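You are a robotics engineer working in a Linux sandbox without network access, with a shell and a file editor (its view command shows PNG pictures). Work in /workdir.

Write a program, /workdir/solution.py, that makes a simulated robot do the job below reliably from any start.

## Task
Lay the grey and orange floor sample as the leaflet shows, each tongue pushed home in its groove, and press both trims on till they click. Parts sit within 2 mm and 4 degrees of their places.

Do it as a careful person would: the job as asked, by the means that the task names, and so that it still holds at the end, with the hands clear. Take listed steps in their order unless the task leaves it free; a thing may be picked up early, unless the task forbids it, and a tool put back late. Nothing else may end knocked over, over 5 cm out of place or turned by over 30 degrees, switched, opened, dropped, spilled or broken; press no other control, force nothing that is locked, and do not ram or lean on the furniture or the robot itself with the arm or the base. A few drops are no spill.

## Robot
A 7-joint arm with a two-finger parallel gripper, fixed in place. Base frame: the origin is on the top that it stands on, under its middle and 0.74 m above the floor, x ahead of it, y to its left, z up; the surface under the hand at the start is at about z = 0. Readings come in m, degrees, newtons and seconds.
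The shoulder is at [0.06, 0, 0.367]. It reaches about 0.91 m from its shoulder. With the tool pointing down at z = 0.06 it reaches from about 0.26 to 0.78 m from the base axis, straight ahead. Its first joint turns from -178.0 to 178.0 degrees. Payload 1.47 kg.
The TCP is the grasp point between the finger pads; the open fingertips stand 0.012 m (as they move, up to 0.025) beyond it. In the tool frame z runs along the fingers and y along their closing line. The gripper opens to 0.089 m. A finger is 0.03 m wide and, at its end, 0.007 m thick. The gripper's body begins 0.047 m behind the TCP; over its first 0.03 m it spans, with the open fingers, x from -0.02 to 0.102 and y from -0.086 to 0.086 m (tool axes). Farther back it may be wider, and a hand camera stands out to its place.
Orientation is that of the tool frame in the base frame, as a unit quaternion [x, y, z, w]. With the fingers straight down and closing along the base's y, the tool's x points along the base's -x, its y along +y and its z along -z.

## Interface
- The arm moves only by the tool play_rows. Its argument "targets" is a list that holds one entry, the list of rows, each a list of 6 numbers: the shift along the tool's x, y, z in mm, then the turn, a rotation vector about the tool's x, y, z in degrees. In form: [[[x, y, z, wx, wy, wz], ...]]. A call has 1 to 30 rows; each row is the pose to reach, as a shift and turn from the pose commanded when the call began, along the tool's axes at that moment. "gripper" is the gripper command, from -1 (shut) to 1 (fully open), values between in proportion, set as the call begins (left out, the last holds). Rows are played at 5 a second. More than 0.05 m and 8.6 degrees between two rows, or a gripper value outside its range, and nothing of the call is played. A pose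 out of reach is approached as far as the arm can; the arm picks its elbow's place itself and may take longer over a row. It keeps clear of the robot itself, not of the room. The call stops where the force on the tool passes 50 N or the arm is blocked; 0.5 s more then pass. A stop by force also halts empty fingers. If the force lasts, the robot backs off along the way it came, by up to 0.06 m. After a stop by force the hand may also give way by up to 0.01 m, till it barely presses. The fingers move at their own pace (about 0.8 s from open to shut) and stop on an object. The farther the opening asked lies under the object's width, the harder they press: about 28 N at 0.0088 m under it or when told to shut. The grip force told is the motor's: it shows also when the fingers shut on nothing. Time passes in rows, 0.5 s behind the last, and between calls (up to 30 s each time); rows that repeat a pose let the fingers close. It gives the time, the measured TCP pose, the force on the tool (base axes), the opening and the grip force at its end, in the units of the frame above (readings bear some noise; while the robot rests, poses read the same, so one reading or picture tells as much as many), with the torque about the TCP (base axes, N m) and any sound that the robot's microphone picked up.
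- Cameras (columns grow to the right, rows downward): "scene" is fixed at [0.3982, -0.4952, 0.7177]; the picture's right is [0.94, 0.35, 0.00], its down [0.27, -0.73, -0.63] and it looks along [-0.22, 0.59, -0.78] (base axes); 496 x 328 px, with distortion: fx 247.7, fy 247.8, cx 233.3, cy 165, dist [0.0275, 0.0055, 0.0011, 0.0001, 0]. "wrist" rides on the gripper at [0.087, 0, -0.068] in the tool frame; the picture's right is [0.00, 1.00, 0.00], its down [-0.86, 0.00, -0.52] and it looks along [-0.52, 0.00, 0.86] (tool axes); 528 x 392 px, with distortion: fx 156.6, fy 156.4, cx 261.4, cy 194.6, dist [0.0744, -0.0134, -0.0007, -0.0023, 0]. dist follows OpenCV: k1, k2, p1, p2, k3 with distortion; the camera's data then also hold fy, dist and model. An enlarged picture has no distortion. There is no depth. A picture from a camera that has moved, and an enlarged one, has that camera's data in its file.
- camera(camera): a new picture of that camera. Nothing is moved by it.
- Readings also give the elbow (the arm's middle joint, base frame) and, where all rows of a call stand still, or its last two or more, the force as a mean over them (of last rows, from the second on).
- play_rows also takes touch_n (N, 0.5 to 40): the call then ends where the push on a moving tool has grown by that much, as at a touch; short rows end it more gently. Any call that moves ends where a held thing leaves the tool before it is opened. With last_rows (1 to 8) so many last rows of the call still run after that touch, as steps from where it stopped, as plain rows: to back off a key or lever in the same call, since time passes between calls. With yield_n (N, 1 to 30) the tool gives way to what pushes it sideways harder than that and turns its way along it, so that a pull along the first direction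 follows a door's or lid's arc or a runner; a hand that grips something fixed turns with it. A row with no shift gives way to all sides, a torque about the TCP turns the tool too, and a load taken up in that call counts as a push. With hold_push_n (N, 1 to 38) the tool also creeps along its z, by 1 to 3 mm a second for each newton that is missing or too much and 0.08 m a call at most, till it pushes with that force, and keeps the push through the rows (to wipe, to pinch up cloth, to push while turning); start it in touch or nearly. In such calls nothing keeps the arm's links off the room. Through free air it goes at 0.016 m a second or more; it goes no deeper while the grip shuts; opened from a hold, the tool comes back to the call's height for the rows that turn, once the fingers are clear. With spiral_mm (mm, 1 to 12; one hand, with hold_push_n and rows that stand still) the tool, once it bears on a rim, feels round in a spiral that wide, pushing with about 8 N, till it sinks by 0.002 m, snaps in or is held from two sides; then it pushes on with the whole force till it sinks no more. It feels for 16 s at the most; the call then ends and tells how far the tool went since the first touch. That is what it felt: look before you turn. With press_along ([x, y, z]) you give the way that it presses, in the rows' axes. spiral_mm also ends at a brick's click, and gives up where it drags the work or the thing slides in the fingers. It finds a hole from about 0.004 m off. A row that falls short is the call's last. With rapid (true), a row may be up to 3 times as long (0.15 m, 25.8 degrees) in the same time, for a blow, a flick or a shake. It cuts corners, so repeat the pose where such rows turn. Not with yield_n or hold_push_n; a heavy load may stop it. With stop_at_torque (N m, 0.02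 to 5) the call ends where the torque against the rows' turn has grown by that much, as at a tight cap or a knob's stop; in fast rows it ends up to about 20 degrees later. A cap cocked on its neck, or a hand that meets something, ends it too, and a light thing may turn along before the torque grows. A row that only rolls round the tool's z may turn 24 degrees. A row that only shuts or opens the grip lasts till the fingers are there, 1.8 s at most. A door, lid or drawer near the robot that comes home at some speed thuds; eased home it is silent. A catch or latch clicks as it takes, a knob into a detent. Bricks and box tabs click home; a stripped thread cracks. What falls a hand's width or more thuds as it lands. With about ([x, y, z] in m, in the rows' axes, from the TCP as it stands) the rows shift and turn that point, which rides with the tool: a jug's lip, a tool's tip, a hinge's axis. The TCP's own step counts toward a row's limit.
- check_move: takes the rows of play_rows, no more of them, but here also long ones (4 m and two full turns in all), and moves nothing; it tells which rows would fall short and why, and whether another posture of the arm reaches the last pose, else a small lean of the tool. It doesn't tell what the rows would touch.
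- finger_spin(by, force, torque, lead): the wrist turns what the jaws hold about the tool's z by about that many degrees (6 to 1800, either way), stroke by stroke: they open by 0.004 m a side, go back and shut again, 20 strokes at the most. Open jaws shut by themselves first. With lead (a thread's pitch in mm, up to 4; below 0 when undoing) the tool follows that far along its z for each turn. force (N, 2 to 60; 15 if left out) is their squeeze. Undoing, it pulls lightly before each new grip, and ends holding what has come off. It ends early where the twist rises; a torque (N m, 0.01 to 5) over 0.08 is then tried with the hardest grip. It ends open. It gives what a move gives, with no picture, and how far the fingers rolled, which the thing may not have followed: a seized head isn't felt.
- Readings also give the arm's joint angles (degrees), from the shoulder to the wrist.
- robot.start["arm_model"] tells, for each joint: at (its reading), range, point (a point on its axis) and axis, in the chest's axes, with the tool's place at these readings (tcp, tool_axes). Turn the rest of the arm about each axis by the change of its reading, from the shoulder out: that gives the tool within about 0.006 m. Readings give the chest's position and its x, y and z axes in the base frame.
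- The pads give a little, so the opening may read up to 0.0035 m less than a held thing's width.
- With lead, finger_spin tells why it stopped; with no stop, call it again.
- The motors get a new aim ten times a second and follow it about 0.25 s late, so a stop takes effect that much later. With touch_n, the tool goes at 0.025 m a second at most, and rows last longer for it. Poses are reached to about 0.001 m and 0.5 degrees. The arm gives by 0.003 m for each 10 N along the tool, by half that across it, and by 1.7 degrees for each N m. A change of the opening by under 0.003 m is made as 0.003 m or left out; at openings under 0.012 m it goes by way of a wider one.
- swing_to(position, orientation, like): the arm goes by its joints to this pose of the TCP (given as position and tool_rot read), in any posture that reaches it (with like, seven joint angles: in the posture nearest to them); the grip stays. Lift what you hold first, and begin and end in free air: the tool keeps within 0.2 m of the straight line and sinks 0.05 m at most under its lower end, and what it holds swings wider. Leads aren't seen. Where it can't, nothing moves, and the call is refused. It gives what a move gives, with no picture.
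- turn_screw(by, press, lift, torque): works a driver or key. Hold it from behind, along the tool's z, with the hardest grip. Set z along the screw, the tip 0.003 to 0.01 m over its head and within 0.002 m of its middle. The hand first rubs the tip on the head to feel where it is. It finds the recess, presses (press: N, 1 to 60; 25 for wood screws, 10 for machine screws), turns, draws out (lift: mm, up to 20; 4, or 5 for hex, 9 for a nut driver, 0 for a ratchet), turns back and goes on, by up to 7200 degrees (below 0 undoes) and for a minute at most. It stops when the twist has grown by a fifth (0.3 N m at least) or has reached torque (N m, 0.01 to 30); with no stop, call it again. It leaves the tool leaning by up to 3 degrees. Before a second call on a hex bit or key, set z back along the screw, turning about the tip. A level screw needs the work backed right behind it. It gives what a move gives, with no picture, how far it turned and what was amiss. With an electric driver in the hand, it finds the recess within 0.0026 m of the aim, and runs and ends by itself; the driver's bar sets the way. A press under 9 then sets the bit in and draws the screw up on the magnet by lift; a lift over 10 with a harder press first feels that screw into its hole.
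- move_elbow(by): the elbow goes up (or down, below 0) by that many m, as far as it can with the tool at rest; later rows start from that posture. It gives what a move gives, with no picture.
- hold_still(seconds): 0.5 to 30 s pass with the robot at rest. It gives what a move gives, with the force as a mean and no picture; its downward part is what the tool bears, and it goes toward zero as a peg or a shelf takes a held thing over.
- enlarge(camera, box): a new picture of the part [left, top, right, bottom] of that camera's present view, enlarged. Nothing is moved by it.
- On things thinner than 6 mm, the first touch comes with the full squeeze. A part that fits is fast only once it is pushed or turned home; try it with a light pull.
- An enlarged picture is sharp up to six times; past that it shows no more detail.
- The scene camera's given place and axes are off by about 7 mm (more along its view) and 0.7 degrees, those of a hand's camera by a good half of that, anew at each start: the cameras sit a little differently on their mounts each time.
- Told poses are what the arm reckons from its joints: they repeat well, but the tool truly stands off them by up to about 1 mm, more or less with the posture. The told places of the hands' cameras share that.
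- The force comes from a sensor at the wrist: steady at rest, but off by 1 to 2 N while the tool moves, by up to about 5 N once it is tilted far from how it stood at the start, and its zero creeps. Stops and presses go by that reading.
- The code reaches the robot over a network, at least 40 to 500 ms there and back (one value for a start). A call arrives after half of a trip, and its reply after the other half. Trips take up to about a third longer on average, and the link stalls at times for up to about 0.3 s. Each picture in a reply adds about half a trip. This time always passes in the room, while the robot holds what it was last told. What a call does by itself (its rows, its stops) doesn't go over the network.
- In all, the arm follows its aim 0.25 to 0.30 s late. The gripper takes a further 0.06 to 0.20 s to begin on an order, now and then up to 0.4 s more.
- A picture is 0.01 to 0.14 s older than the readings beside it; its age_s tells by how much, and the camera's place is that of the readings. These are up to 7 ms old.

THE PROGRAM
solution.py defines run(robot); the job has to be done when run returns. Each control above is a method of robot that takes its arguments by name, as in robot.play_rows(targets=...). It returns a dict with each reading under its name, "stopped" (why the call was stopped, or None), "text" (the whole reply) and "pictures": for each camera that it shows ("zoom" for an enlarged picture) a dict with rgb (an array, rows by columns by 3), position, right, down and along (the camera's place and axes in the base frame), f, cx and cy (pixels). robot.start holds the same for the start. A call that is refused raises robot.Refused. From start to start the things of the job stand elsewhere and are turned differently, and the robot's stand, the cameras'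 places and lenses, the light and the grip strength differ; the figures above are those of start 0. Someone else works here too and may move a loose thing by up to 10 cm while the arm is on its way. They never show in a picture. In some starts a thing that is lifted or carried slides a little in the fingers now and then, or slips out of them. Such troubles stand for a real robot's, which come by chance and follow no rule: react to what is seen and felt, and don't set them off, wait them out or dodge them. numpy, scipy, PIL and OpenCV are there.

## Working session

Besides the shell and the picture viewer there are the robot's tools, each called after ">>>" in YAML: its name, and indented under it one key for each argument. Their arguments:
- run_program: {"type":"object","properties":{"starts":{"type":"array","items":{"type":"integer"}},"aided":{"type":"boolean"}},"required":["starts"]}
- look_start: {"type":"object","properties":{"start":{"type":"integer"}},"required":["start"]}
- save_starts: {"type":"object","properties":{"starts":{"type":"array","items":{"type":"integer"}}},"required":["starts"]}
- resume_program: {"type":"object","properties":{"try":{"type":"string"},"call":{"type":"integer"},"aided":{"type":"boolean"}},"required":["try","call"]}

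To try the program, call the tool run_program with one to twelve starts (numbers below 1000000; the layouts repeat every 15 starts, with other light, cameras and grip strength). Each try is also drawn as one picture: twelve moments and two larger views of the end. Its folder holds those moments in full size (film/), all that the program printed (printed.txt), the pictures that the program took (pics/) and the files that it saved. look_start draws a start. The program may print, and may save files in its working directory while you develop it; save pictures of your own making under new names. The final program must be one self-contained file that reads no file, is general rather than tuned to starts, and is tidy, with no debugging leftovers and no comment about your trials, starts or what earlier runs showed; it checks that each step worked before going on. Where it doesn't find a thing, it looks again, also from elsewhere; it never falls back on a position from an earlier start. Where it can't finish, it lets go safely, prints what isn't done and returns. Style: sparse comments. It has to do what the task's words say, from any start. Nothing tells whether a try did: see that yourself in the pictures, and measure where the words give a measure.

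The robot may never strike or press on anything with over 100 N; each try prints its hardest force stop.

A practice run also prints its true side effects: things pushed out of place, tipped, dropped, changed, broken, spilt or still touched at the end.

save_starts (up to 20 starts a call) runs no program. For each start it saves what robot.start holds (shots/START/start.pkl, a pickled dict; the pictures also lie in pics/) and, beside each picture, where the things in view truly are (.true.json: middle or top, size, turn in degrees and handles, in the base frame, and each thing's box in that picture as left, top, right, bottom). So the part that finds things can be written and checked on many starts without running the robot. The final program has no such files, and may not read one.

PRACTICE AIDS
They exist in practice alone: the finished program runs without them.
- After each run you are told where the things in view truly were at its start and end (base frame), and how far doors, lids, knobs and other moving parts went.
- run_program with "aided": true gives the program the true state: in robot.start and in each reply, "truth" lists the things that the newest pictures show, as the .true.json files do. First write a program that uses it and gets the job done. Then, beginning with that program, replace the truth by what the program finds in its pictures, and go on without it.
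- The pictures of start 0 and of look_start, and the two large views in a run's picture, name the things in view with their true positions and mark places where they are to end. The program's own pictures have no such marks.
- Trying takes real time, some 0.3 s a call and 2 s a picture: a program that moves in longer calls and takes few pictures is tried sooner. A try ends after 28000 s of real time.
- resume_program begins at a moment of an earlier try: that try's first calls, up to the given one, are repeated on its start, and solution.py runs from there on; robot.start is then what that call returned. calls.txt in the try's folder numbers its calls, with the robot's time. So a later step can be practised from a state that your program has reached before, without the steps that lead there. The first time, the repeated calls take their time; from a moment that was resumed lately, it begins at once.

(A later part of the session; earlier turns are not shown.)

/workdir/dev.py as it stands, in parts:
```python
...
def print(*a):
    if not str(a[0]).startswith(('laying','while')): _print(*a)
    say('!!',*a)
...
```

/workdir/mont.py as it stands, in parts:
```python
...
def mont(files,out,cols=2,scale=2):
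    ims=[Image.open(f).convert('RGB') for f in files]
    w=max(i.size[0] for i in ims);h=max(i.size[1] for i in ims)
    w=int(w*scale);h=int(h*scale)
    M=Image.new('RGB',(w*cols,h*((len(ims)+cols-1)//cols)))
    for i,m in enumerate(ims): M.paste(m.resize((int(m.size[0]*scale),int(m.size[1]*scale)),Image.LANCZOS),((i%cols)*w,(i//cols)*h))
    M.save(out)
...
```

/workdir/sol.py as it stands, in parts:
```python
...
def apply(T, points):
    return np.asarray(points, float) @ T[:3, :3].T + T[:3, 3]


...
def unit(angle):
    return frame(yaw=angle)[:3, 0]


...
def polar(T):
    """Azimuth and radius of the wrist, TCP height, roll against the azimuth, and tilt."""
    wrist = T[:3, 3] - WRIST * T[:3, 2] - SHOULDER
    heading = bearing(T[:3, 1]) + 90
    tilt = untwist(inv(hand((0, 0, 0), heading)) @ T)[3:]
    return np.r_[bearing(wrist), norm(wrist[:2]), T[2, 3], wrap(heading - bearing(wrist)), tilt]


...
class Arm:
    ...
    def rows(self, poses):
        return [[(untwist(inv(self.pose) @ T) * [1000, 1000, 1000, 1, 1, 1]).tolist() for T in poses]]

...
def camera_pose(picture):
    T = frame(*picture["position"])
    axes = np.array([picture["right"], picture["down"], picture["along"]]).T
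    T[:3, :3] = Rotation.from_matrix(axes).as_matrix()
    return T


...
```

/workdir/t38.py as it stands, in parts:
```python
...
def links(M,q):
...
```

```bash
cd /workdir && cat src/p2_view.py
```

```text
# ---------------------------------------------------------------- pictures

def camera_pose(picture):
    T = frame(*picture["position"])
    axes = np.array([picture["right"], picture["down"], picture["along"]]).T
    T[:3, :3] = Rotation.from_matrix(axes).as_matrix()
    return T


def hand_boxes(opening):
    half, tip = opening / 2, fingertip(opening)
    boxes = [corners((-0.036, 0.036), (-0.058, 0.058), (-0.07, -0.045))]
    for s in (-1, 1):
        boxes += [corners((-0.016, 0.016), (s * (half - 0.001), s * (half + 0.009)), (tip - 0.012, tip + 0.001)),
                  corners((-0.017, 0.017), (s * (half - 0.001), s * (half + 0.02)), (-0.03, tip - 0.008)),
                  corners((-0.017, 0.017), (s * 0.01, s * 0.09), (-0.07, -0.02))]
    return boxes


class View:
    """An undistorted picture as log brightness and two colour differences."""

    def __init__(self, picture, mount):
        self.told = camera_pose(picture)
        self.pose = self.told @ mount
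        self.f, self.centre = picture["f"], np.array([picture["cx"], picture["cy"]])
        r, g, b = cv2.split(np.log(np.asarray(picture["rgb"], np.float32) + 8))
        self.image = cv2.merge([(r + g + b) / 3, 1.5 * (r - g), g - b])
        self.hidden = np.zeros(r.shape, np.uint8)
        self.layers = {}

    def pixels(self, local):
        return self.f * local[..., :2] / np.maximum(local[..., 2:], 1e-3) + self.centre

    def project(self, points):
        return self.pixels(apply(inv(self.pose), points))

    def hide(self, points):
        hull = cv2.convexHull(np.clip(self.project(points), -3e4, 3e4).astype(np.int32))
        cv2.fillConvexPoly(self.hidden, hull, 1)
        cv2.polylines(self.hidden, [hull], True, 1, 7)
        self.layers = {}

    def layer(self, blur):
        level = round(2 * np.log2(np.clip(blur, 0.7, 16)))
        if level not in self.layers:
            self.layers[level] = cv2.GaussianBlur(self.image, (0, 0), 2 ** (level / 2))
            self.layers[level][self.hidden > 0] = np.nan
        return self.layers[level]

    def sample(self, pixels, blur=1.0):
        """Picture values at these pixels; NaN where nothing is seen."""
        grid = np.clip(pixels, -9, 3000).astype(np.float32).reshape(len(pixels), -1, 2)
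        values = cv2.remap(self.layer(blur), grid, None, cv2.INTER_LINEAR, borderValue=(np.nan,) * 3)
        return values.reshape(pixels.shape[:-1] + (3,))

    def colour(self, points):
        values = self.sample(self.project(points))
        values = values[np.isfinite(values[:, 0])]
        return np.median(values, axis=0) if 3 * len(values) > len(points) else np.full(3, np.nan)

    def scale(self, point):
        """Pixels to a metre, at this point."""
        return self.f / max(apply(inv(self.pose), point)[2], 0.03)

    def lines(self, edges, poses):
        """End pixels of a model's edges at each of its poses, and their inward normals."""
        local = inv(self.pose) @ poses
        ends = edges["ends"].copy()
        eye, run = inv(local[0])[:3, 3] - ends[:, 0], ends[:, 1] - ends[:, 0]
        ends[..., 2] -= (edges["drop"] * (eye[:, 0] * run[:, 1] > eye[:, 1] * run[:, 0]))[:, None]
        ends = ends.reshape(-1, 3) @ local[:, :3, :3].transpose(0, 2, 1) + local[:, None, :3, 3]
        ends = self.pixels(ends).reshape(len(poses), -1, 2, 2)
        run = ends[:, :, 1] - ends[:, :, 0]
        return ends, run[..., ::-1] * [1, -1] / (norm(run, axis=-1, keepdims=True) + 1e-6)

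    def steps(self, ends, inward, tone, blur):
        """Size of the colour step across each line, counted along tone where that is not zero."""
        along = ends[:, :, :1] + np.linspace(0.06, 0.94, 7)[:, None] * (ends[:, :, 1:] - ends[:, :, :1])
        side = inward[:, :, None] * blur
        step = (self.sample(along + side, blur) - self.sample(along - side, blur)).mean(axis=2)
        return np.where(tone.any(axis=-1), np.maximum((step * tone).sum(axis=-1), 0), norm(step, axis=-1))

    def match(self, edges, poses, blur=None):
        """From 0 to 1, how clearly each edge shows at each pose; NaN where it is out of sight."""
        ends, inward = self.lines(edges, poses)
        if blur is None:
            blur = np.clip(0.4 * np.median((ends[:, :, 0] * inward[0]).sum(axis=-1).std(axis=0)), 1, 16)
        return clearness(self.steps(ends, inward, edges["tone"], blur))

    def marks(self, edges, T, reach):
        """For each edge: a pixel on the clearest step nearby, the normal, and a weight."""
        ends, inward = self.lines(edges, T[None])
        offsets = np.linspace(-reach, reach, 25)
        size = self.steps(ends + offsets[:, None, None, None] * inward[:, :, None], inward, edges["tone"], 1)
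        size = np.where(np.isfinite(size).all(axis=0), size, 0)
        peak = size.argmax(axis=0)
        near = np.maximum(size - 0.75 * size.max(axis=0), 1e-9) * (abs(offsets[:, None] - offsets[peak]) < 1.5)
        shift = offsets @ near / near.sum(axis=0)
        weight = clearness(size.max(axis=0)) ** 2 * (peak % 24 != 0)
        return ends[0].mean(axis=1) + shift[:, None] * inward[0], inward[0], weight


def clearness(step):
    return step / (step + 0.15)


def edge_run(start, end, count, drop=0.0, tone=(0, 0, 0)):
    """An edge cut into pieces, its inside on the left. Seen from outside it shows lower by drop."""
    points = np.linspace(start, end, count + 1)
    edges = np.zeros(count, [("ends", float, (2, 3)), ("drop", float), ("tone", np.float32, 3)])
    edges["ends"], edges["drop"], edges["tone"] = np.stack([points[:-1], points[1:]], axis=1), drop, tone
    return edges


def box_edges(a, b, inset, counts, drop=0.0, tone=(0, 0, 0), x=0.0):
    """The -y, +x, +y and -x sides of a level rectangle."""
    c, d = a - inset, b - inset
    return np.concatenate([edge_run((x - c, -b, 0), (x + c, -b, 0), counts[0], drop, tone),
                           edge_run((x + a, -d, 0), (x + a, d, 0), counts[1], drop, tone),
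                           edge_run((x + c, b, 0), (x - c, b, 0), counts[0], drop, tone),
                           edge_run((x - a, d, 0), (x - a, -d, 0), counts[1], drop, tone)])


def part_edges(kind):
    a, b = np.array(SIZES[kind]) / 2
    if kind in TONES:
        return box_edges(a, b, 0.002, (2, 2), 0.0035, TONES[kind])
    if on_edge(kind):
        return box_edges(a, b, 0.002, (4, 2))
    holes = [box_edges(0.0034, 0.0034, 0.0016, (1, 1), 0, (-1, 0, 0), s * HOLES[kind]) for s in (-1, 1)]
    return np.concatenate([box_edges(a, b, 0.002, (4, 2))] + holes)


def laid_edges(kind):
    """The edges of a part in its place that stand free of its neighbours."""
    edges = part_edges(kind)
    return edges[:4] if kind in TONES else edges


def board_edges(count, laid=()):
    """The fence and the board's open sides, less what the parts laid so far cover."""
    dark, grey, light, z = (-0.75, -0.35, -0.55), (-0.3, -0.55, -0.75), (1, 0, 0), FLOOR_Z
    edges = np.concatenate([edge_run((-0.12, 0.117, z), (-0.12, -0.063, z), count, THICK, grey),
                            edge_run((0.063, 0.12, z), (-0.117, 0.12, z), count, THICK, grey),
                            edge_run((0.12, -0.117, BOARD_Z), (0.12, 0.117, BOARD_Z), count, 0, light),
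                            edge_run((-0.117, -0.12, BOARD_Z), (0.117, -0.12, BOARD_Z), count, 0, light),
                            edge_run((-0.096, -0.063, z), (-0.096, 0.09, z), count, THICK, dark),
                            edge_run((-0.09, 0.096, z), (0.063, 0.096, z), count, THICK, dark),
                            edge_run((-0.118, -0.066, z), (-0.098, -0.066, z), 1, THICK, dark),
                            edge_run((0.066, 0.098, z), (0.066, 0.118, z), 1, THICK, dark)])
    for kind, place in laid:
        near = abs(apply(inv(place), edges["ends"])[..., :2]) < np.array(SIZES[kind]) / 2 + 0.005
        edges = edges[~near.all(axis=2).any(axis=1)]
    return edges


def leaflet_edges():
    """The sheet, from the middle of its foot; the first six pieces are the foot."""
    left, right, up = -SHEET_FOOT, SHEET_FOOT, 0.6 * SHEET_RISE
    return np.concatenate([edge_run(left, right, 6, tone=(0.4, -0.55, -0.7)), edge_run(right, right + up, 4),
                           edge_run(left + up, left, 4)])


def sweep(view, edges, centre, half, period, cell, count):
    """Searches the level plane through centre for a flat model; gives the likeliest poses."""
    ends = edges["ends"][..., :2]
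    extent = norm(ends, axis=-1).max()
    n, pad = int(half / cell), int(extent / cell) + 2
    size, found = 2 * (n + pad) + 1, []
    lens = np.array([[view.f, 0, view.centre[0]], [0, view.f, view.centre[1]], [0, 0, 1]])
    grid = np.array([[cell, 0, -cell * (n + pad)], [0, cell, -cell * (n + pad)], [0, 0, 0], [0, 0, 1]])
    image = view.layer(0.6 * cell * view.scale(centre))
    for yaw in np.linspace(0, period, int(period / np.degrees(1.6 * cell / extent)) + 1, endpoint=False):
        plane = frame(*centre, yaw) @ grid
        top = cv2.warpPerspective(image, lens @ (inv(view.pose) @ plane)[:3], (size, size),
                                  flags=cv2.INTER_LINEAR | cv2.WARP_INVERSE_MAP, borderValue=(np.nan,) * 3)
        slopes = [np.nan_to_num(cv2.Sobel(top, -1, i, 1 - i, ksize=1), copy=False) for i in (0, 1)]
        score = 0
        for (a, b), tone in zip(ends / cell, edges["tone"]):
            axis = int(abs(b - a).argmax())
            x, y = np.round((a + b) / 2).astype(int) + pad
            length = int(abs(b - a)[axis]) | 1
            step = cv2.blur(slopes[axis], (1, length) if axis else (length, 1))[y:y + 2 * n + 1, x:x + 2 * n + 1]
            if tone.any():
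                height = np.maximum(step @ (tone * np.float32(np.sign((b - a)[axis]) * (1 - 2 * axis))), 0)
            else:
                height = np.sqrt((step * step) @ np.ones(3, np.float32))
            score = score + np.log(clearness(height) + 0.1)
        rows, cols = np.nonzero(score == cv2.dilate(score, np.ones((9, 9))))
        for i in np.argsort(-score[rows, cols])[:count]:
            found.append((score[rows[i], cols[i]], frame(*(plane @ [cols[i] + pad, rows[i] + pad, 1])[:3], yaw)))
    best = []
    for _, T in sorted(found, key=lambda f: -f[0]):
        if len(best) < count and all(norm(T[:3, 3] - B[:3, 3]) > 0.012 or
                                     abs(wrap(bearing(T[:, 0]) - bearing(B[:, 0]), period)) > 25 for B in best):
            best.append(T)
    return best


def climb(views, edges, guess, spread, rounds=9, crowd=240):
    """Cross-entropy search near guess; spread is the doubt along and about the model's own axes."""
    random = np.random.default_rng(0)
    mean, cover = np.zeros(6), np.eye(6)
    for _ in range(rounds):
        tries = random.multivariate_normal(mean, cover, crowd)
        tries[0] = mean
        poses = guess @ twist(tries * spread)
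        score = np.mean([np.nan_to_num(v.match(edges, poses), nan=0.2).mean(axis=1) for v in views], axis=0)
        elite = tries[np.argsort(0.002 * (tries ** 2).sum(axis=1) - score)[:crowd // 10]]
        mean, cover = elite.mean(axis=0), 0.75 * np.cov(elite.T) + 0.25 * cover
    return guess @ twist(mean * spread)


def polish(views, edges, poses, place, spread):
    """Robust least squares for the x with which place(view, x) meets the edges seen near poses."""
    spread = np.asarray(spread, float)
    x, probes = np.zeros(len(spread)), np.vstack([np.zeros(len(spread)), 0.01 * np.eye(len(spread))])
    for reach in (4.0, 3.0, 2.5):
        marks = [view.marks(edges, T, reach) for view, T in zip(views, poses)]
        weight = np.concatenate([m[2] for m in marks])
        for _ in range(5):
            misses = np.hstack([((view.lines(edges, place(view, (x + probes) * spread))[0].mean(axis=2) - pixel)
                                 * normal).sum(axis=-1) for view, (pixel, normal, _) in zip(views, marks)])
            miss, slope = misses[0], (misses[1:] - misses[0]) / 0.01
            typical = max(0.5, 2 * np.median(np.r_[0, abs(miss[weight > 0.02])]))
            trust = slope * weight / (1 + (miss / typical) ** 2)
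            x = x - np.linalg.solve(trust @ slope.T + 0.1 * np.eye(len(x)), trust @ miss + 0.1 * x)
        poses = [place(view, x * spread) for view in views]
    return x * spread


def fit(views, edges, guess, spread):
    rough = climb(views, edges, guess, spread)
    return guess @ twist(polish(views, edges, [rough] * len(views), lambda view, x: guess @ twist(x), spread))


def flat(shift, turn, lift=0.0):
    return [shift, shift, lift, 0, 0, turn]


def merit(views, edges, T, width=0.001, unseen=0.0):
    """How clearly the edges show, each in the pictures that see it; one that none sees counts as unseen."""
    seen = np.array([v.match(edges, T[None], max(1, width * v.scale(T[:3, 3])))[0] for v in views])
    count = np.isfinite(seen).sum(axis=0)
    clear = np.where(count, np.nansum(seen, axis=0) / np.maximum(count, 1), unseen)
    return np.exp(np.log(clear + 0.1).mean()) - 0.1


def in_sight(view, edges, T):
    """How clearly each edge shows that is in sight; nothing counts where too few are."""
    seen = view.match(edges, T[None], max(1, 0.0007 * view.scale(T[:3, 3])))[0]
    return seen[np.isfinite(seen)] if np.isfinite(seen).sum() >= 3 else np.zeros(1)


def seen_merit(view, edges, T):
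    return np.exp(np.log(in_sight(view, edges, T) + 0.1).mean()) - 0.1


def most_show(view, edges, T):
    """The clearness that most of the edges in sight reach."""
    return np.percentile(in_sight(view, edges, T), 45)


def board_colours(view, board):
    """Colours of the board's wood and of its fence."""
    run = np.linspace(-0.055, 0.055, 12)
    wood = np.vstack([corners(run, [-0.113], [BOARD_Z]), corners([0.108], run, [BOARD_Z])])
    fence = np.vstack([corners([-0.108], run, [FLOOR_Z]), corners(run, [0.108], [FLOOR_Z])])
    return view.colour(apply(board, wood)), view.colour(apply(board, fence))


def find_board(view, centre, half, laid=()):
    """The likeliest pose of the board, with its merit."""
    edges, found = board_edges(3, laid), []
    for T in sweep(view, edges, (*centre[:2], 0.026), half, 360, 0.005, 6):
        T = climb([view], edges, frame(z=-0.026) @ T, flat(0.005, 2, 0.004))
        wood, fence = board_colours(view, T)
        if (wood - fence > [0.1, 0.08, 0.1]).all():
            found.append((merit([view], edges, T, 0.003), T))
    return max(found, key=lambda f: f[0], default=(0, None))


def calibrate(views, board):
    """Finds the wrist camera's true seat on its mount and the board's pose together, and corrects the views."""
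    def place(view, x):
        return view.pose @ inv(view.told @ twist(x[..., :6])) @ board @ twist(x[..., 6:])

    edges = board_edges(6)
    poses = [climb([view], edges, board, [0.004, 0.004, 0.003, 0.2, 0.2, 0.8]) for view in views]
    x = polish(views, edges, poses, place, [0.003, 0.003, 0.005, 0.5, 0.5, 0.5, *flat(0.01, 2)])
    for view in views:
        view.pose = view.told @ twist(x[:6])
    return twist(x[:6]), board @ twist(x[6:])


def agreement(views, points):
    """From -1 to 1, how alike the pattern on a grid of points looks in the pictures."""
    slopes = [np.diff(view.sample(view.project(points), 3), axis=1).ravel() for view in views]
    pairs = np.hstack([np.array(pair) for pair in combinations(slopes, 2)])
    a, b = pairs[:, np.isfinite(pairs).all(axis=0)]
    return a @ b / (norm(a) * norm(b) + 1e-6)


def find_leaflet(views, board):
    """The likeliest pose of the leaflet's foot, with its merit."""
    edges, found = leaflet_edges(), []
    sheet = np.linspace(0.03, 0.97, 30)[:, None, None] * SHEET_RISE + np.linspace(-0.95, 0.95, 41)[:, None] * SHEET_FOOT
    for view in views:
        for T in sweep(view, edges[:6], board[:3, 3], 0.42, 360, 0.007, 12):
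            if apply(inv(T), board[:3, 3])[1] < -0.1:
                T = climb(views, edges, T, [0.025, 0.005, 0, 0, 0, 1.5], 7, 120)
                found.append((merit(views, edges, T, 0.003, 0.2) * agreement(views, apply(T, sheet)), T))
    return max(found, key=lambda f: f[0], default=(0, None))


def grain(view, T):
    """Above 0 where a block's face is striped along its x axis, below 0 where across it."""
    run = np.linspace(-0.022, 0.022, 21)
    points = apply(T, corners(run, run, [0])).reshape(21, 21, 3)
    face = view.sample(view.project(points), 0.001 * view.scale(T[:3, 3]))
    if not np.isfinite(face).all():
        return 0.0
    if np.ptp(np.percentile(face[..., 0], (10, 90))) > 0.48 or np.ptp(np.percentile(face[..., 1], (3, 97))) > 0.4:
        return 0.0
    along, across = (np.median(abs(profile[2:-2] - (profile[:-4] + profile[4:]) / 2))
                     for profile in (np.median(face[..., 0], axis=axis) for axis in (0, 1)))
    return along - across


def tongue_sign(view, T, wood):
    """Above 0 where a block's wooden tongues show on their proper sides, below 0 where opposite."""
    def woodiness(side, run):
        colour = view.colour(apply(T @ frame(yaw=side), corners((0.0287, 0.0293), run, [-0.0065]))) - wood
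        return 0.4 * colour[0] - norm(colour[1:])

    middle, ends = np.linspace(-0.016, 0.016, 9), (-0.025, -0.0235, -0.022, 0.022, 0.0235, 0.025)
    shown = [woodiness(side, middle) - woodiness(side, ends) for side in (180, 90, 0, 270)]
    return np.clip(np.nan_to_num(shown), -0.5, 0.5) @ [1, 1, -1, -1]


def likeness(view, kind, T, wood):
    """From 0 to 1, how well the face at T has a part's colour and grain; wood is the board's colour."""
    a, b = np.array(SIZES[kind]) / 2 - 0.005
    redness = (view.colour(apply(T, corners(np.linspace(-a, a, 9), (-b, 0, b), [0]))) - wood)[1]
    if not (redness > 0.2 if kind == "orange" else -0.6 < redness < -0.12):
        return 0.0
    return np.clip(grain(view, T) / GRAIN[kind], 0, 1) if kind in TONES else 1.0


def find_parts(view, kind, spot, half, rests, wood, possible):
    """Merits and poses of the parts of a kind round a spot, among the poses that are possible."""
    edges, block, found = part_edges(kind), kind in TONES, []
    for rest in rests:
        poses = sweep(view, edges, (*spot[:2], rest + tallness(kind)), half, 90 if block else 180, 0.002, 30)
        for T in [T for T in poses if possible(T)][:10 if block and half > 0.05 else 2]:
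            T = fit([view], edges, T, flat(0.002, 2.5 if block else 1, 0.002))
            if block and grain(view, T) < 0:
                T = T @ frame(yaw=90)
            value = merit([view], edges, T, 0.0015) * likeness(view, kind, T, wood)
            if value > (0.3 if block else 0.42):
                found.append((value, T))
    return found


def lie(views, kind, T):
    """Refines a part's pose in full; one that lies all but level is taken to be so."""
    edges, block = part_edges(kind), kind in TONES
    for _ in views:
        T = fit(views, edges, T, [0.002, 0.002, 0.004, 8, 8 if block else 3, 1.5])
    level = fit(views, edges, frame(*T[:3, 3], bearing(T[:, 0])), flat(0.001, 1, 0.003))
    if T[2, 2] < np.cos(np.radians(3 if block else 1.5)) and merit(views, edges, T) > merit(views, edges, level) + 0.01:
        return T
    rests = np.r_[0, RESTS] + tallness(kind)
    rest = rests[(abs(rests - level[2, 3]) - [0, 0.001, 0, 0]).argmin()]
    if abs(rest - level[2, 3]) > 0.003:
        return level
    return fit(views, edges, frame(z=rest - level[2, 3]) @ level, flat(0.001, 0.5))


def clutter(view, T, opening):
    """The strongest edges where the two fingers would come down beside a part."""
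    spots = [corners(np.linspace(-0.017, 0.017, 12), s * (opening / 2 + np.linspace(0, 0.009, 6)), [-0.006])
             for s in (-1, 1)]
    patch = view.sample(view.project(apply(T, np.reshape(spots, (2, 12, 6, 3)))), 0.0006 * view.scale(T[:3, 3]))
    rises = [np.nan_to_num(norm(np.diff(patch, axis=axis), axis=-1)).reshape(2, -1) for axis in (1, 2)]
    return np.percentile(np.hstack(rises), 95, axis=1).max()


def fit_held(view, kind, T):
    """The pose of a part in the fingers, its x axis toward the camera; None if it is not clear."""
    edges = part_edges(kind)
    view.hidden[:] = 0
    T = fit([view], edges, T, [0.003, 0.0007, 0.002, 0.5, 3, 0.5])
    return T if seen_merit(view, edges, T) > 0.25 else None


def pushable(kind, place, T):
    """Whether a part lies so on the board that pushing or pressing takes it home."""
    x, y, z = (T - place)[:3, 3]
    turn = abs(wrap(bearing(T[:, 0]) - bearing(place[:, 0]), 360 if kind in TONES else 180))
    if kind not in TONES:
        return np.hypot(x, y) < 0.0035 and abs(z) < 0.004 and turn < 1.5
    return -0.003 < x < 0.025 and -0.025 < y < 0.003 and abs(z) < 0.003 and turn < 8


def seated(place, T, tolerance):
    x, y = (T - place)[:2, 3]
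    return x < tolerance and y > -tolerance and abs(T[1, 0]) < 0.025
```

```bash
cd /workdir && ls runs | sed 's/_start.*//' | sort | uniq -c | tail -15; for r in 024 025 032 036; do echo == $r; python t38.py $r | cut -c1-200; done; python - <<'E'
import pickle,glob,numpy as np
np.set_printoptions(precision=3,suppress=True,linewidth=200)
M,RL=pickle.load(open(sorted(glob.glob('runs/036*/reads.pkl'))[0],'rb'))
for k in M: print(k,np.array(M[k]))
E
```

```text
      8 022
      1 023
     12 024
     12 025
     12 026
      1 027
      1 028
      1 029
      1 030
      1 031
     12 032
     12 033
     12 034
      1 035
      6 036
== 024
== 025
== 032
start66 tucks 3 | lat 0.14 grip/release/set_down | arm->wall 0.14 follow/hover/scan/find | hand 0.09 settle/slide/rise_high/glimpse_board/survey | post 0.06 shoulder x in leaflet frame 0.33
start70 tucks 10 | lat 0.15 settle/follow/survey | arm->wall 0.28 follow/hover/examine/find | hand 0.39 settle/slide/pick | post 0.05 shoulder x in leaflet frame 0.05
start71 tucks 3 | lat 0.11 push_home | arm->wall 0.13 follow/hover/scan/find | hand 0.06 follow/hover/examine/find | post 0.07 shoulder x in leaflet frame 0.29
start72 tucks 14 | lat 0.18 follow/hover/examine/find | arm->wall 0.17 follow/hover/examine/find | hand 0.16 settle/follow/pick | post 0.04 shoulder x in leaflet frame 0.29
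start73 tucks 5 | lat 0.13 follow/hover/examine/find | arm->wall 0.16 follow/hover/examine/find | hand 0.05 follow/hover/examine/find | post 0.03 shoulder x in leaflet frame 0.33
start74 tucks 9 | lat 0.21 follow/hover/overview | arm->wall 0.18 follow/hover/overview | hand 0.14 follow/hover/examine/find | post 0.09 shoulder x in leaflet frame 0.27
start75 tucks 10 | lat 0.15 grip/release/set_down | arm->wall 0.16 settle/follow/hover/scan/find | hand 0.13 follow/pick | post 0.05 shoulder x in leaflet frame 0.33
start76 tucks 9 | lat 0.15 follow/hover/examine/find | arm->wall 0.13 follow/hover/examine/find | hand 0.10 follow/hover/examine/find | post 0.05 shoulder x in leaflet frame 0.36
start77 tucks 7 | lat 0.17 follow/touch_pose/push_home | arm->wall 0.14 follow/hover/scan/find | hand 0.11 settle/slide/pick | post 0.06 shoulder x in leaflet frame 0.33
start78 tucks 14 | lat 0.15 recover/_run_code/_run_module_as_main | arm->wall 0.59 settle/slide/pick | hand 0.76 follow/pick | post 0.05 shoulder x in leaflet frame -0.37
start79 tucks 5 | lat 0.11 feel/press_home | arm->wall 0.09 follow/hover/scan/find | hand 0.14 settle/follow/pick | post 0.09 shoulder x in leaflet frame 0.30
start80 tucks 6 | lat 0.13 slide/lower/set_down | arm->wall 0.13 follow/hover/scan/find | hand 0.10 swing/tuck_elbow/hover/examine/find | post 0.05 shoulder x in leaflet frame 0.32
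== 036
start103 tucks 34 | lat 0.28 settle/follow/hover/scan/find | arm->wall 0.24 follow/hover/scan/find | hand 0.13 slide/pick | post 0.02 shoulder x in leaflet frame 0.33
start104 tucks 31 | lat 0.20 follow/hover/scan/find | arm->wall 0.20 swing/tuck_elbow/hover/examine/find | hand 0.15 follow/pick | post 0.03 shoulder x in leaflet frame 0.28
start44 tucks 111 | lat 0.19 follow/hover/scan/find | arm->wall 0.23 follow/hover/scan/find | hand 0.32 swing/unwind/hover/examine/find | post 0.02 shoulder x in leaflet frame 0.28
start70 tucks 69 | lat 0.28 follow/hover/scan/find | arm->wall 0.29 follow/hover/scan/find | hand 0.39 follow/pick | post 0.01 shoulder x in leaflet frame 0.05
start85 tucks 29 | lat 0.29 follow/hover/scan/find | arm->wall 0.33 follow/hover/scan/find | hand 0.39 settle/follow/pick | post 0.03 shoulder x in leaflet frame 0.05
start98 tucks 95 | lat 0.16 follow/hover/scan/find | arm->wall 0.21 follow/hover/scan/find/tip_back | hand 0.07 follow/hover/examine/find | post 0.03 shoulder x in leaflet frame 0.28
at [-103.85  -53.59   67.85  125.97   48.54   84.05  124.98]
range [[-175.  175.]
 [-116.  118.]
 [-175.  175.]
 [  -3.  181.]
 [-175.  175.]
 [ -95.  178.]
 [-175.  175.]]
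point [[ 0.06   0.     0.   ]
 [ 0.06   0.     0.   ]
 [ 0.116  0.229  0.174]
 [ 0.161  0.206  0.19 ]
 [ 0.407 -0.044  0.206]
 [ 0.407 -0.044  0.206]
 [ 0.451 -0.106  0.109]]
axis [[ 0.     0.     1.   ]
 [ 0.971 -0.239  0.   ]
 [ 0.193  0.781  0.594]
 [ 0.498  0.444 -0.745]
 [ 0.571 -0.814 -0.103]
 [ 0.819  0.574  0.   ]
 [ 0.    -0.    -1.   ]]
slides [False False False False False False False]
tcp [ 0.451 -0.106 -0.041]
tool_axes [[-1.    -0.001 -0.   ]
 [-0.001  1.    -0.   ]
 [ 0.    -0.    -1.   ]]
```

View /workdir/start0/pics/000_scene.png

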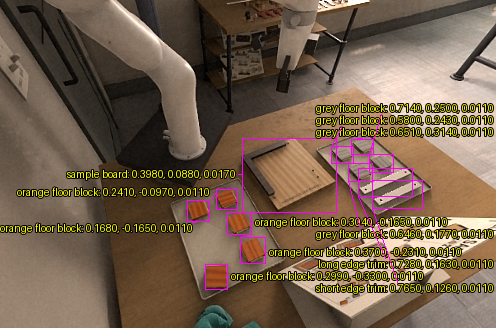

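```bash
cd /workdir && grep -n "LEANT" runs/036_*/log.txt | cut -c1-330; ls runs/036_start103/ runs/036_start103/film | head -40; ls shots | tr '\n' ' '
```

```text
runs/036_start103/log.txt:163:    STOP LEANT ['the forearm leant on something, up to 75 N'] [-0.133, 0.1341, 0.55]
runs/036_start103/:
calls.txt
film
film.png
log.pkl
log.txt
pics
printed.txt
reads.pkl
solution.py

runs/036_start103/film:
00_0s.png
01_83s.png
02_132s.png
03_264s.png
04_507s.png
05_775s.png
06_963s.png
07_1324s.png
08_1813s.png
09_2360s.png
10_2617s.png
11_2946s.png
0 1 10 1002 11 12 123456 13 14 2 2017 3 30008 4 40012 5 555557 6 654321 7 777781 8 9 90003 999998 
```

View /workdir/runs/036_start103/film.png

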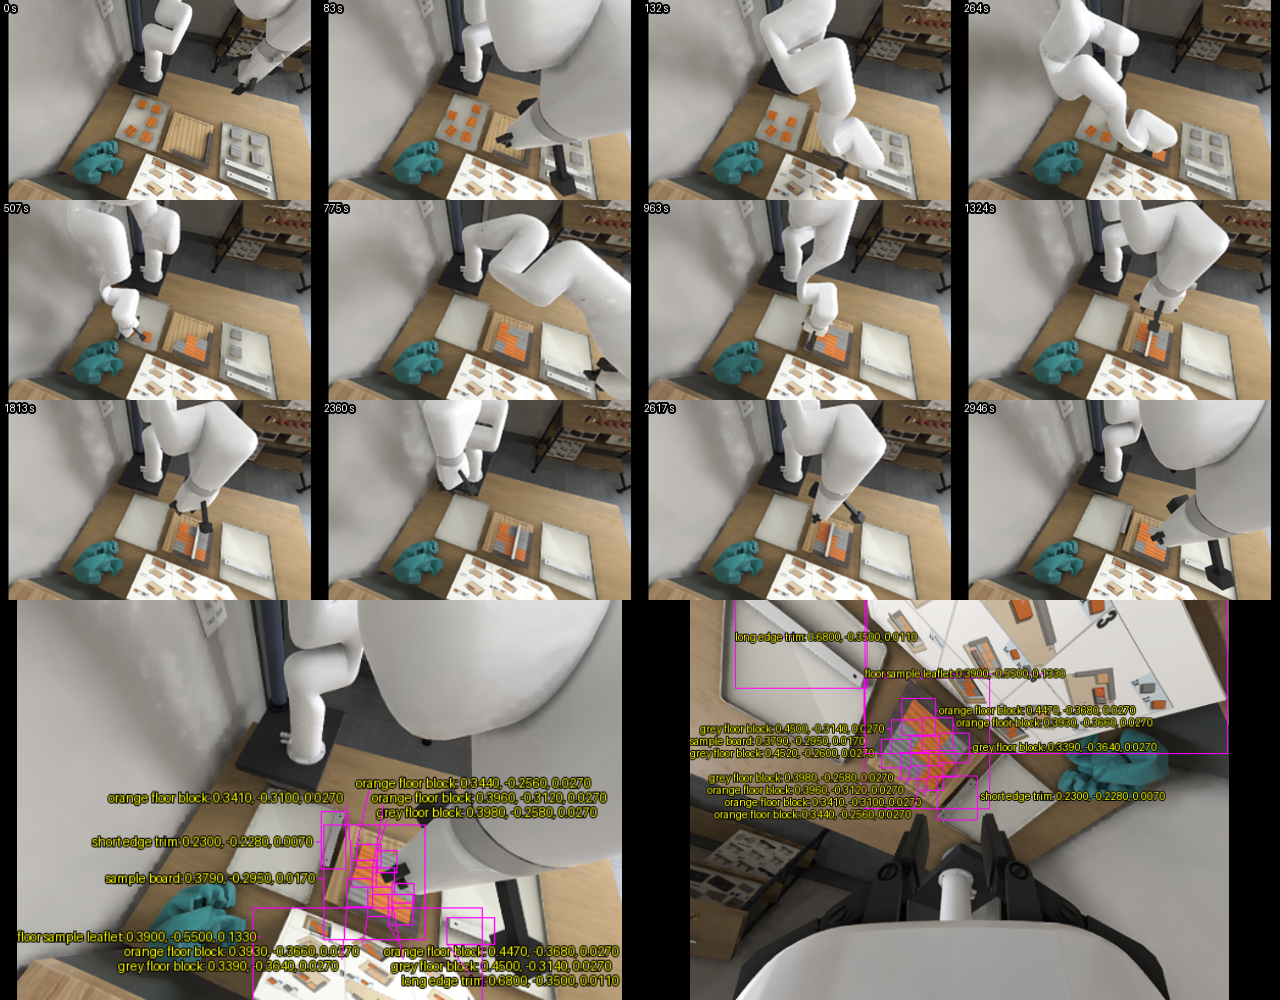

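```bash
cd /workdir && cat > t61.py <<'E'
import pickle,glob,sys,numpy as np,sol as S,collections
from t38 import links
np.set_printoptions(precision=2,suppress=True,linewidth=200)
def elbow(T):
    c=S.polar(T); u=S.unit(c[0]); inward=-u+T[:3,2]*(u@T[:3,2])
    j=T[:3,3]-S.WRIST*T[:3,2]+0.076*inward/np.linalg.norm(inward)-S.SHOULDER
    d=np.linalg.norm(j); a=np.arctan2(j[2],j@u)+np.arccos(np.clip((0.298**2+d*d-0.351**2)/(2*0.298*d),-1,1))
    return S.SHOULDER+0.298*(np.cos(a)*u+[0,0,np.sin(a)]),0.298*np.cos(a)
if __name__=='__main__':
  for f in sorted(glob.glob(f'runs/{sys.argv[1]}_*/reads.pkl')):
    M,RL=pickle.load(open(f,'rb')); rows=[]
    for r in RL[1:]:
        e,back=elbow(r['pose']); E=np.array(r['elbow']); L=links(M,r['joints'])
        by='/'.join(b for b in r['by'] if b not in('play','travel','travel_to_best','attempt','work','lay','run','fetch','follow','settle','slide'))
        rows.append((np.hypot(*(E[:2]-[-.11,.17])),np.hypot(*(e[:2]-[-.11,.17])),back,np.linalg.norm(E-e),E,S.polar(r['pose'])[:4],by,np.hypot(*(L[:3,:2]-[-.11,.17]).T)))
    rows.sort(key=lambda r:r[0])
    print(f.split('/')[1][4:],'min back %.2f'%min(r[2] for r in rows),'n<0.12:',sum(r[0]<.12 for r in rows),'of',len(rows),'median err %.3f'%np.median([r[3] for r in rows]))
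    seen=set()
    for r in rows[:40]:
        if r[6] in seen or r[0]>.13: continue
        seen.add(r[6]); print('    real %.2f est %.2f back %.2f err %.2f'%r[:4],r[4],r[5],r[6],r[7])
E
python t61.py 032; cat mont.py | head -20
```

```text
start66 min back -0.11 n<0.12: 2 of 451 median err 0.020
    real 0.10 est 0.16 back -0.11 err 0.12 [-0.07  0.07  0.62] [-77.71   0.31   0.33 -57.26] hover/scan/find [0.06 0.1  0.13]
start70 min back -0.15 n<0.12: 4 of 436 median err 0.019
    real 0.09 est 0.09 back -0.15 err 0.01 [-0.05  0.1   0.62] [-38.85   0.28   0.34 -89.72] survey [0.05 0.09 0.12]
    real 0.09 est 0.13 back -0.13 err 0.06 [-0.05  0.1   0.63] [ -18.4     0.23    0.18 -116.32] hover/calibrate [0.07 0.09 0.14]
    real 0.13 est 0.13 back -0.11 err 0.04 [-0.    0.1   0.64] [ -36.26    0.31    0.34 -143.63] rise_high/glimpse_board/survey [0.08 0.13 0.16]
start71 min back -0.10 n<0.12: 2 of 439 median err 0.027
    real 0.11 est 0.18 back -0.10 err 0.11 [-0.05  0.08  0.63] [-84.88   0.32   0.33 -64.99] hover/scan/find [0.07 0.1  0.13]
start72 min back -0.20 n<0.12: 2 of 447 median err 0.014
    real 0.05 est 0.15 back -0.20 err 0.09 [-0.12  0.12  0.57] [ -6.89   0.22   0.32 -83.11] hover/scan/find [0.07 0.05 0.04]
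start73 min back -0.16 n<0.12: 4 of 434 median err 0.024
    real 0.06 est 0.13 back -0.16 err 0.11 [-0.08  0.12  0.6 ] [-76.96   0.27   0.33 -58.01] hover/scan/find [0.03 0.06 0.08]
    real 0.09 est 0.18 back -0.09 err 0.13 [-0.08  0.09  0.62] [-86.36   0.23   0.16 116.16] hover/examine/find [0.06 0.09 0.15]
start74 min back -0.11 n<0.12: 2 of 413 median err 0.029
    real 0.12 est 0.18 back -0.11 err 0.07 [-0.02  0.1   0.64] [-86.7    0.31   0.32 -63.03] hover/scan/find [0.09 0.12 0.13]
start75 min back -0.17 n<0.12: 4 of 451 median err 0.030
    real 0.08 est 0.07 back -0.17 err 0.04 [-0.09  0.09  0.61] [-45.39   0.26   0.33  60.68] swing/tuck_elbow/hover/scan/find [0.05 0.08 0.1 ]
    real 0.11 est 0.21 back -0.10 err 0.11 [-0.06  0.08  0.63] [ 16.69   0.32   0.34 -90.43] survey [0.11 0.11 0.1 ]
    real 0.11 est 0.17 back -0.10 err 0.10 [-0.06  0.08  0.63] [-77.62   0.23   0.16 122.54] hover/examine/find [0.07 0.11 0.17]
start76 min back -0.21 n<0.12: 7 of 452 median err 0.016
    real 0.09 est 0.23 back -0.15 err 0.16 [-0.13  0.08  0.58] [ 24.02   0.23   0.2  -83.38] hover/examine/find [0.13 0.09 0.05]
    real 0.11 est 0.21 back 0.16 err 0.10 [0.   0.17 0.6 ] [ 76.89   0.37   0.07 -67.44] rise/release/set_down [0.11 0.11 0.14]
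    real 0.11 est 0.21 back 0.16 err 0.10 [0.   0.17 0.6 ] [ 76.63   0.37   0.07 -67.09] bring/set_down [0.11 0.11 0.14]
    real 0.12 est 0.21 back 0.16 err 0.10 [0.   0.18 0.6 ] [ 76.7    0.38   0.07 -67.06] lower/set_down [0.11 0.12 0.15]
    real 0.12 est 0.21 back 0.18 err 0.10 [0.01 0.2  0.59] [ 76.84   0.38   0.05 -67.39] feel/lower/set_down [0.11 0.12 0.16]
    real 0.12 est 0.21 back 0.18 err 0.10 [0.01 0.2  0.59] [ 76.84   0.38   0.05 -67.38] grip/release/set_down [0.11 0.12 0.16]
start77 min back -0.16 n<0.12: 1 of 506 median err 0.028
    real 0.09 est 0.10 back -0.16 err 0.01 [-0.07  0.09  0.62] [-30.11   0.27   0.33 -59.73] swing/tuck_elbow/hover/scan/find [0.06 0.09 0.11]
start78 min back -0.20 n<0.12: 3 of 446 median err 0.030
    real 0.07 est 0.07 back -0.20 err 0.00 [-0.1   0.1   0.59] [-31.76   0.23   0.32  61.67] swing/tuck_elbow/hover/scan/find [0.05 0.06 0.08]
    real 0.10 est 0.23 back -0.12 err 0.13 [-0.1   0.07  0.61] [  23.43    0.24    0.18 -143.52] hover/examine/find [0.13 0.1  0.08]
    real 0.13 est 0.07 back -0.20 err 0.06 [-0.14  0.05  0.59] [-31.87   0.23   0.32  61.78] hover/scan/find [0.12 0.13 0.14]
start79 min back -0.10 n<0.12: 0 of 453 median err 0.023
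    real 0.13 est 0.18 back -0.09 err 0.08 [-0.03  0.07  0.64] [-83.01   0.33   0.33 -66.86] hover/scan/find [0.09 0.13 0.15]
start80 min back -0.16 n<0.12: 2 of 400 median err 0.028
    real 0.07 est 0.14 back -0.16 err 0.09 [-0.06  0.13  0.61] [-79.36   0.27   0.33 -70.84] hover/scan/find [0.05 0.07 0.08]
import sys
from PIL import Image
def mont(files,out,cols=2,scale=2):
    ims=[Image.open(f).convert('RGB') for f in files]
    w=max(i.size[0] for i in ims);h=max(i.size[1] for i in ims)
    w=int(w*scale);h=int(h*scale)
    M=Image.new('RGB',(w*cols,h*((len(ims)+cols-1)//cols)))
    for i,m in enumerate(ims): M.paste(m.resize((int(m.size[0]*scale),int(m.size[1]*scale)),Image.LANCZOS),((i%cols)*w,(i//cols)*h))
    M.save(out)
if __name__=='__main__':
    mont(sys.argv[4:],sys.argv[1],int(sys.argv[2]),float(sys.argv[3]))
```

```bash
cd /workdir && python mont.py v/a.png 6 0.55 $(for r in 032 033 034; do ls runs/${r}_*/film/00_*; done) && ls -d runs/032_* runs/033_* runs/034_* | sed 's/.*start//' | tr '\n' ' '; python -c "
from PIL import Image; print(Image.open('v/a.png').size)"
```

```text
66 70 71 72 73 74 75 76 77 78 79 80 81 82 83 84 85 86 87 88 89 90 91 92 100 101 102 103 104 93 94 95 96 97 98 99 (2112, 1320)
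```

View /workdir/v/a.png

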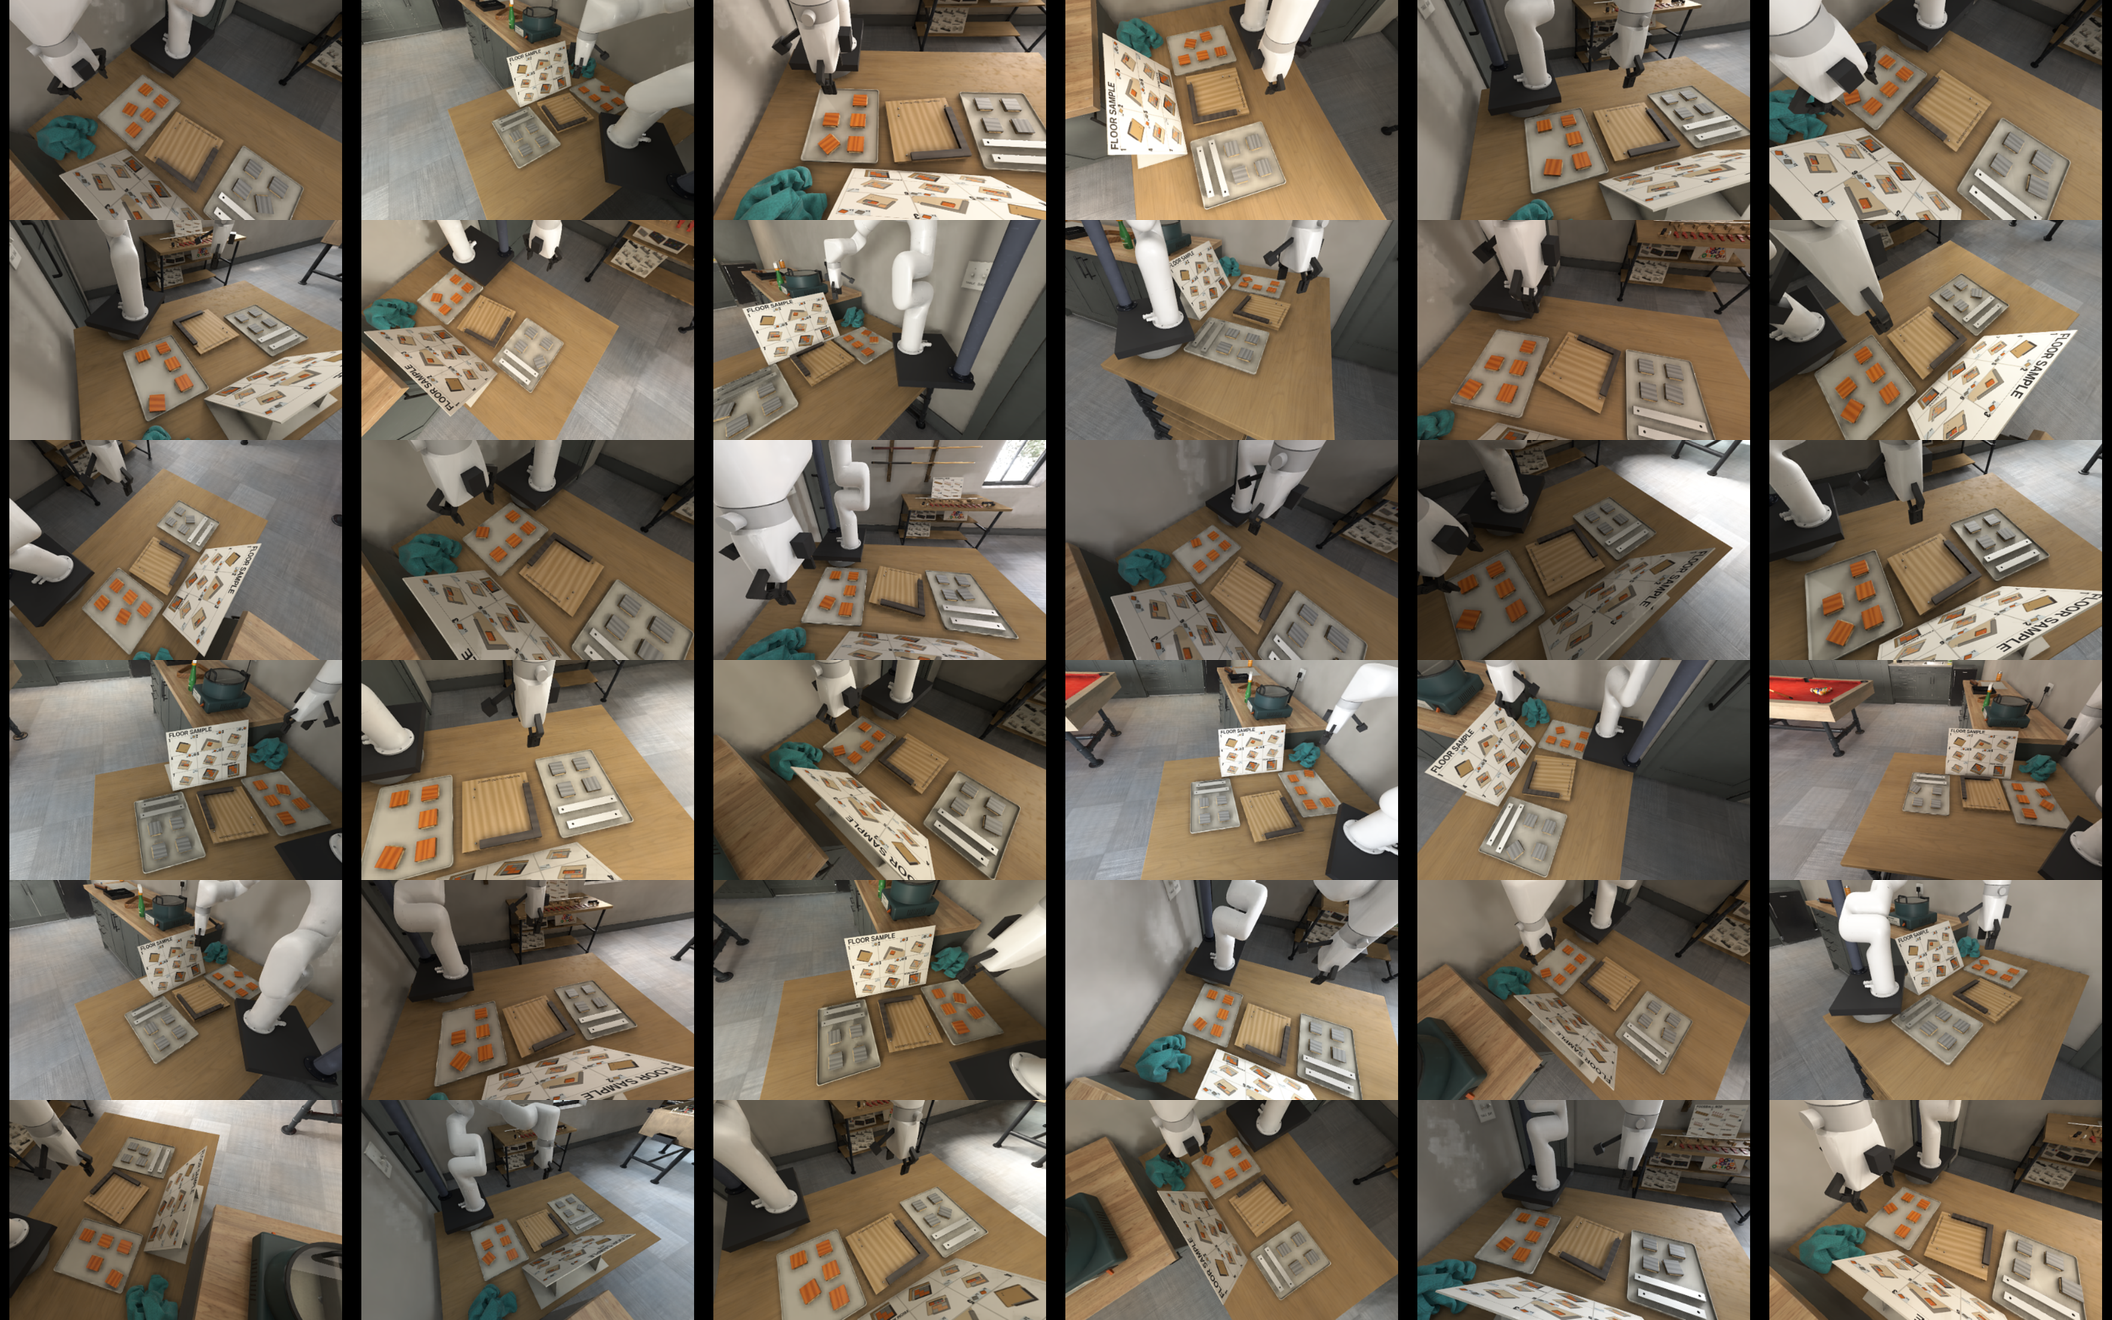

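```bash
cd /workdir && cat > t62.py <<'E'
import pickle,glob,json,sys,numpy as np,cv2,sol as S
from mont import mont
out=[]
for f in sorted(glob.glob('shots/*/start.pkl'),key=lambda f:int(f.split('/')[1])):
    st=pickle.load(open(f,'rb')); p=st['pictures']['scene']; C=S.camera_pose(p); im=np.ascontiguousarray(p['rgb'][...,::-1]).copy()
    K=np.array([[p['f'],0,p['cx']],[0,p['fy'],p['cy']],[0,0,1]]); 
    def pr(P):
        L=S.apply(np.linalg.inv(C),P); return cv2.projectPoints(L,np.zeros(3),np.zeros(3),K,np.array(p['dist'],float))[0][:,0],L[:,2]
    z=np.arange(.1,1.01,.1); q,d=pr(np.c_[z*0-.11,z*0+.17,z])
    n=sum(0<a<im.shape[1] and 0<b<im.shape[0] for a,b in q)
    if n<2: continue
    for (a,b),dd in zip(q,d):
        if dd>0 and abs(a)<2e3 and abs(b)<2e3: cv2.circle(im,(int(a),int(b)),2,(0,255,255),-1)
    cv2.putText(im,f.split('/')[1],(5,20),0,.7,(0,0,255),2)
    o='v/p%s.png'%f.split('/')[1]; cv2.imwrite(o,im); out.append(o)
mont(out[:12],'v/a.png',3,1)
print(out)
E
python t62.py
```

```text
['v/p0.png', 'v/p1.png', 'v/p3.png', 'v/p4.png', 'v/p5.png', 'v/p8.png', 'v/p9.png', 'v/p10.png', 'v/p13.png', 'v/p1002.png', 'v/p2017.png', 'v/p40012.png', 'v/p123456.png', 'v/p777781.png', 'v/p999998.png']
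```

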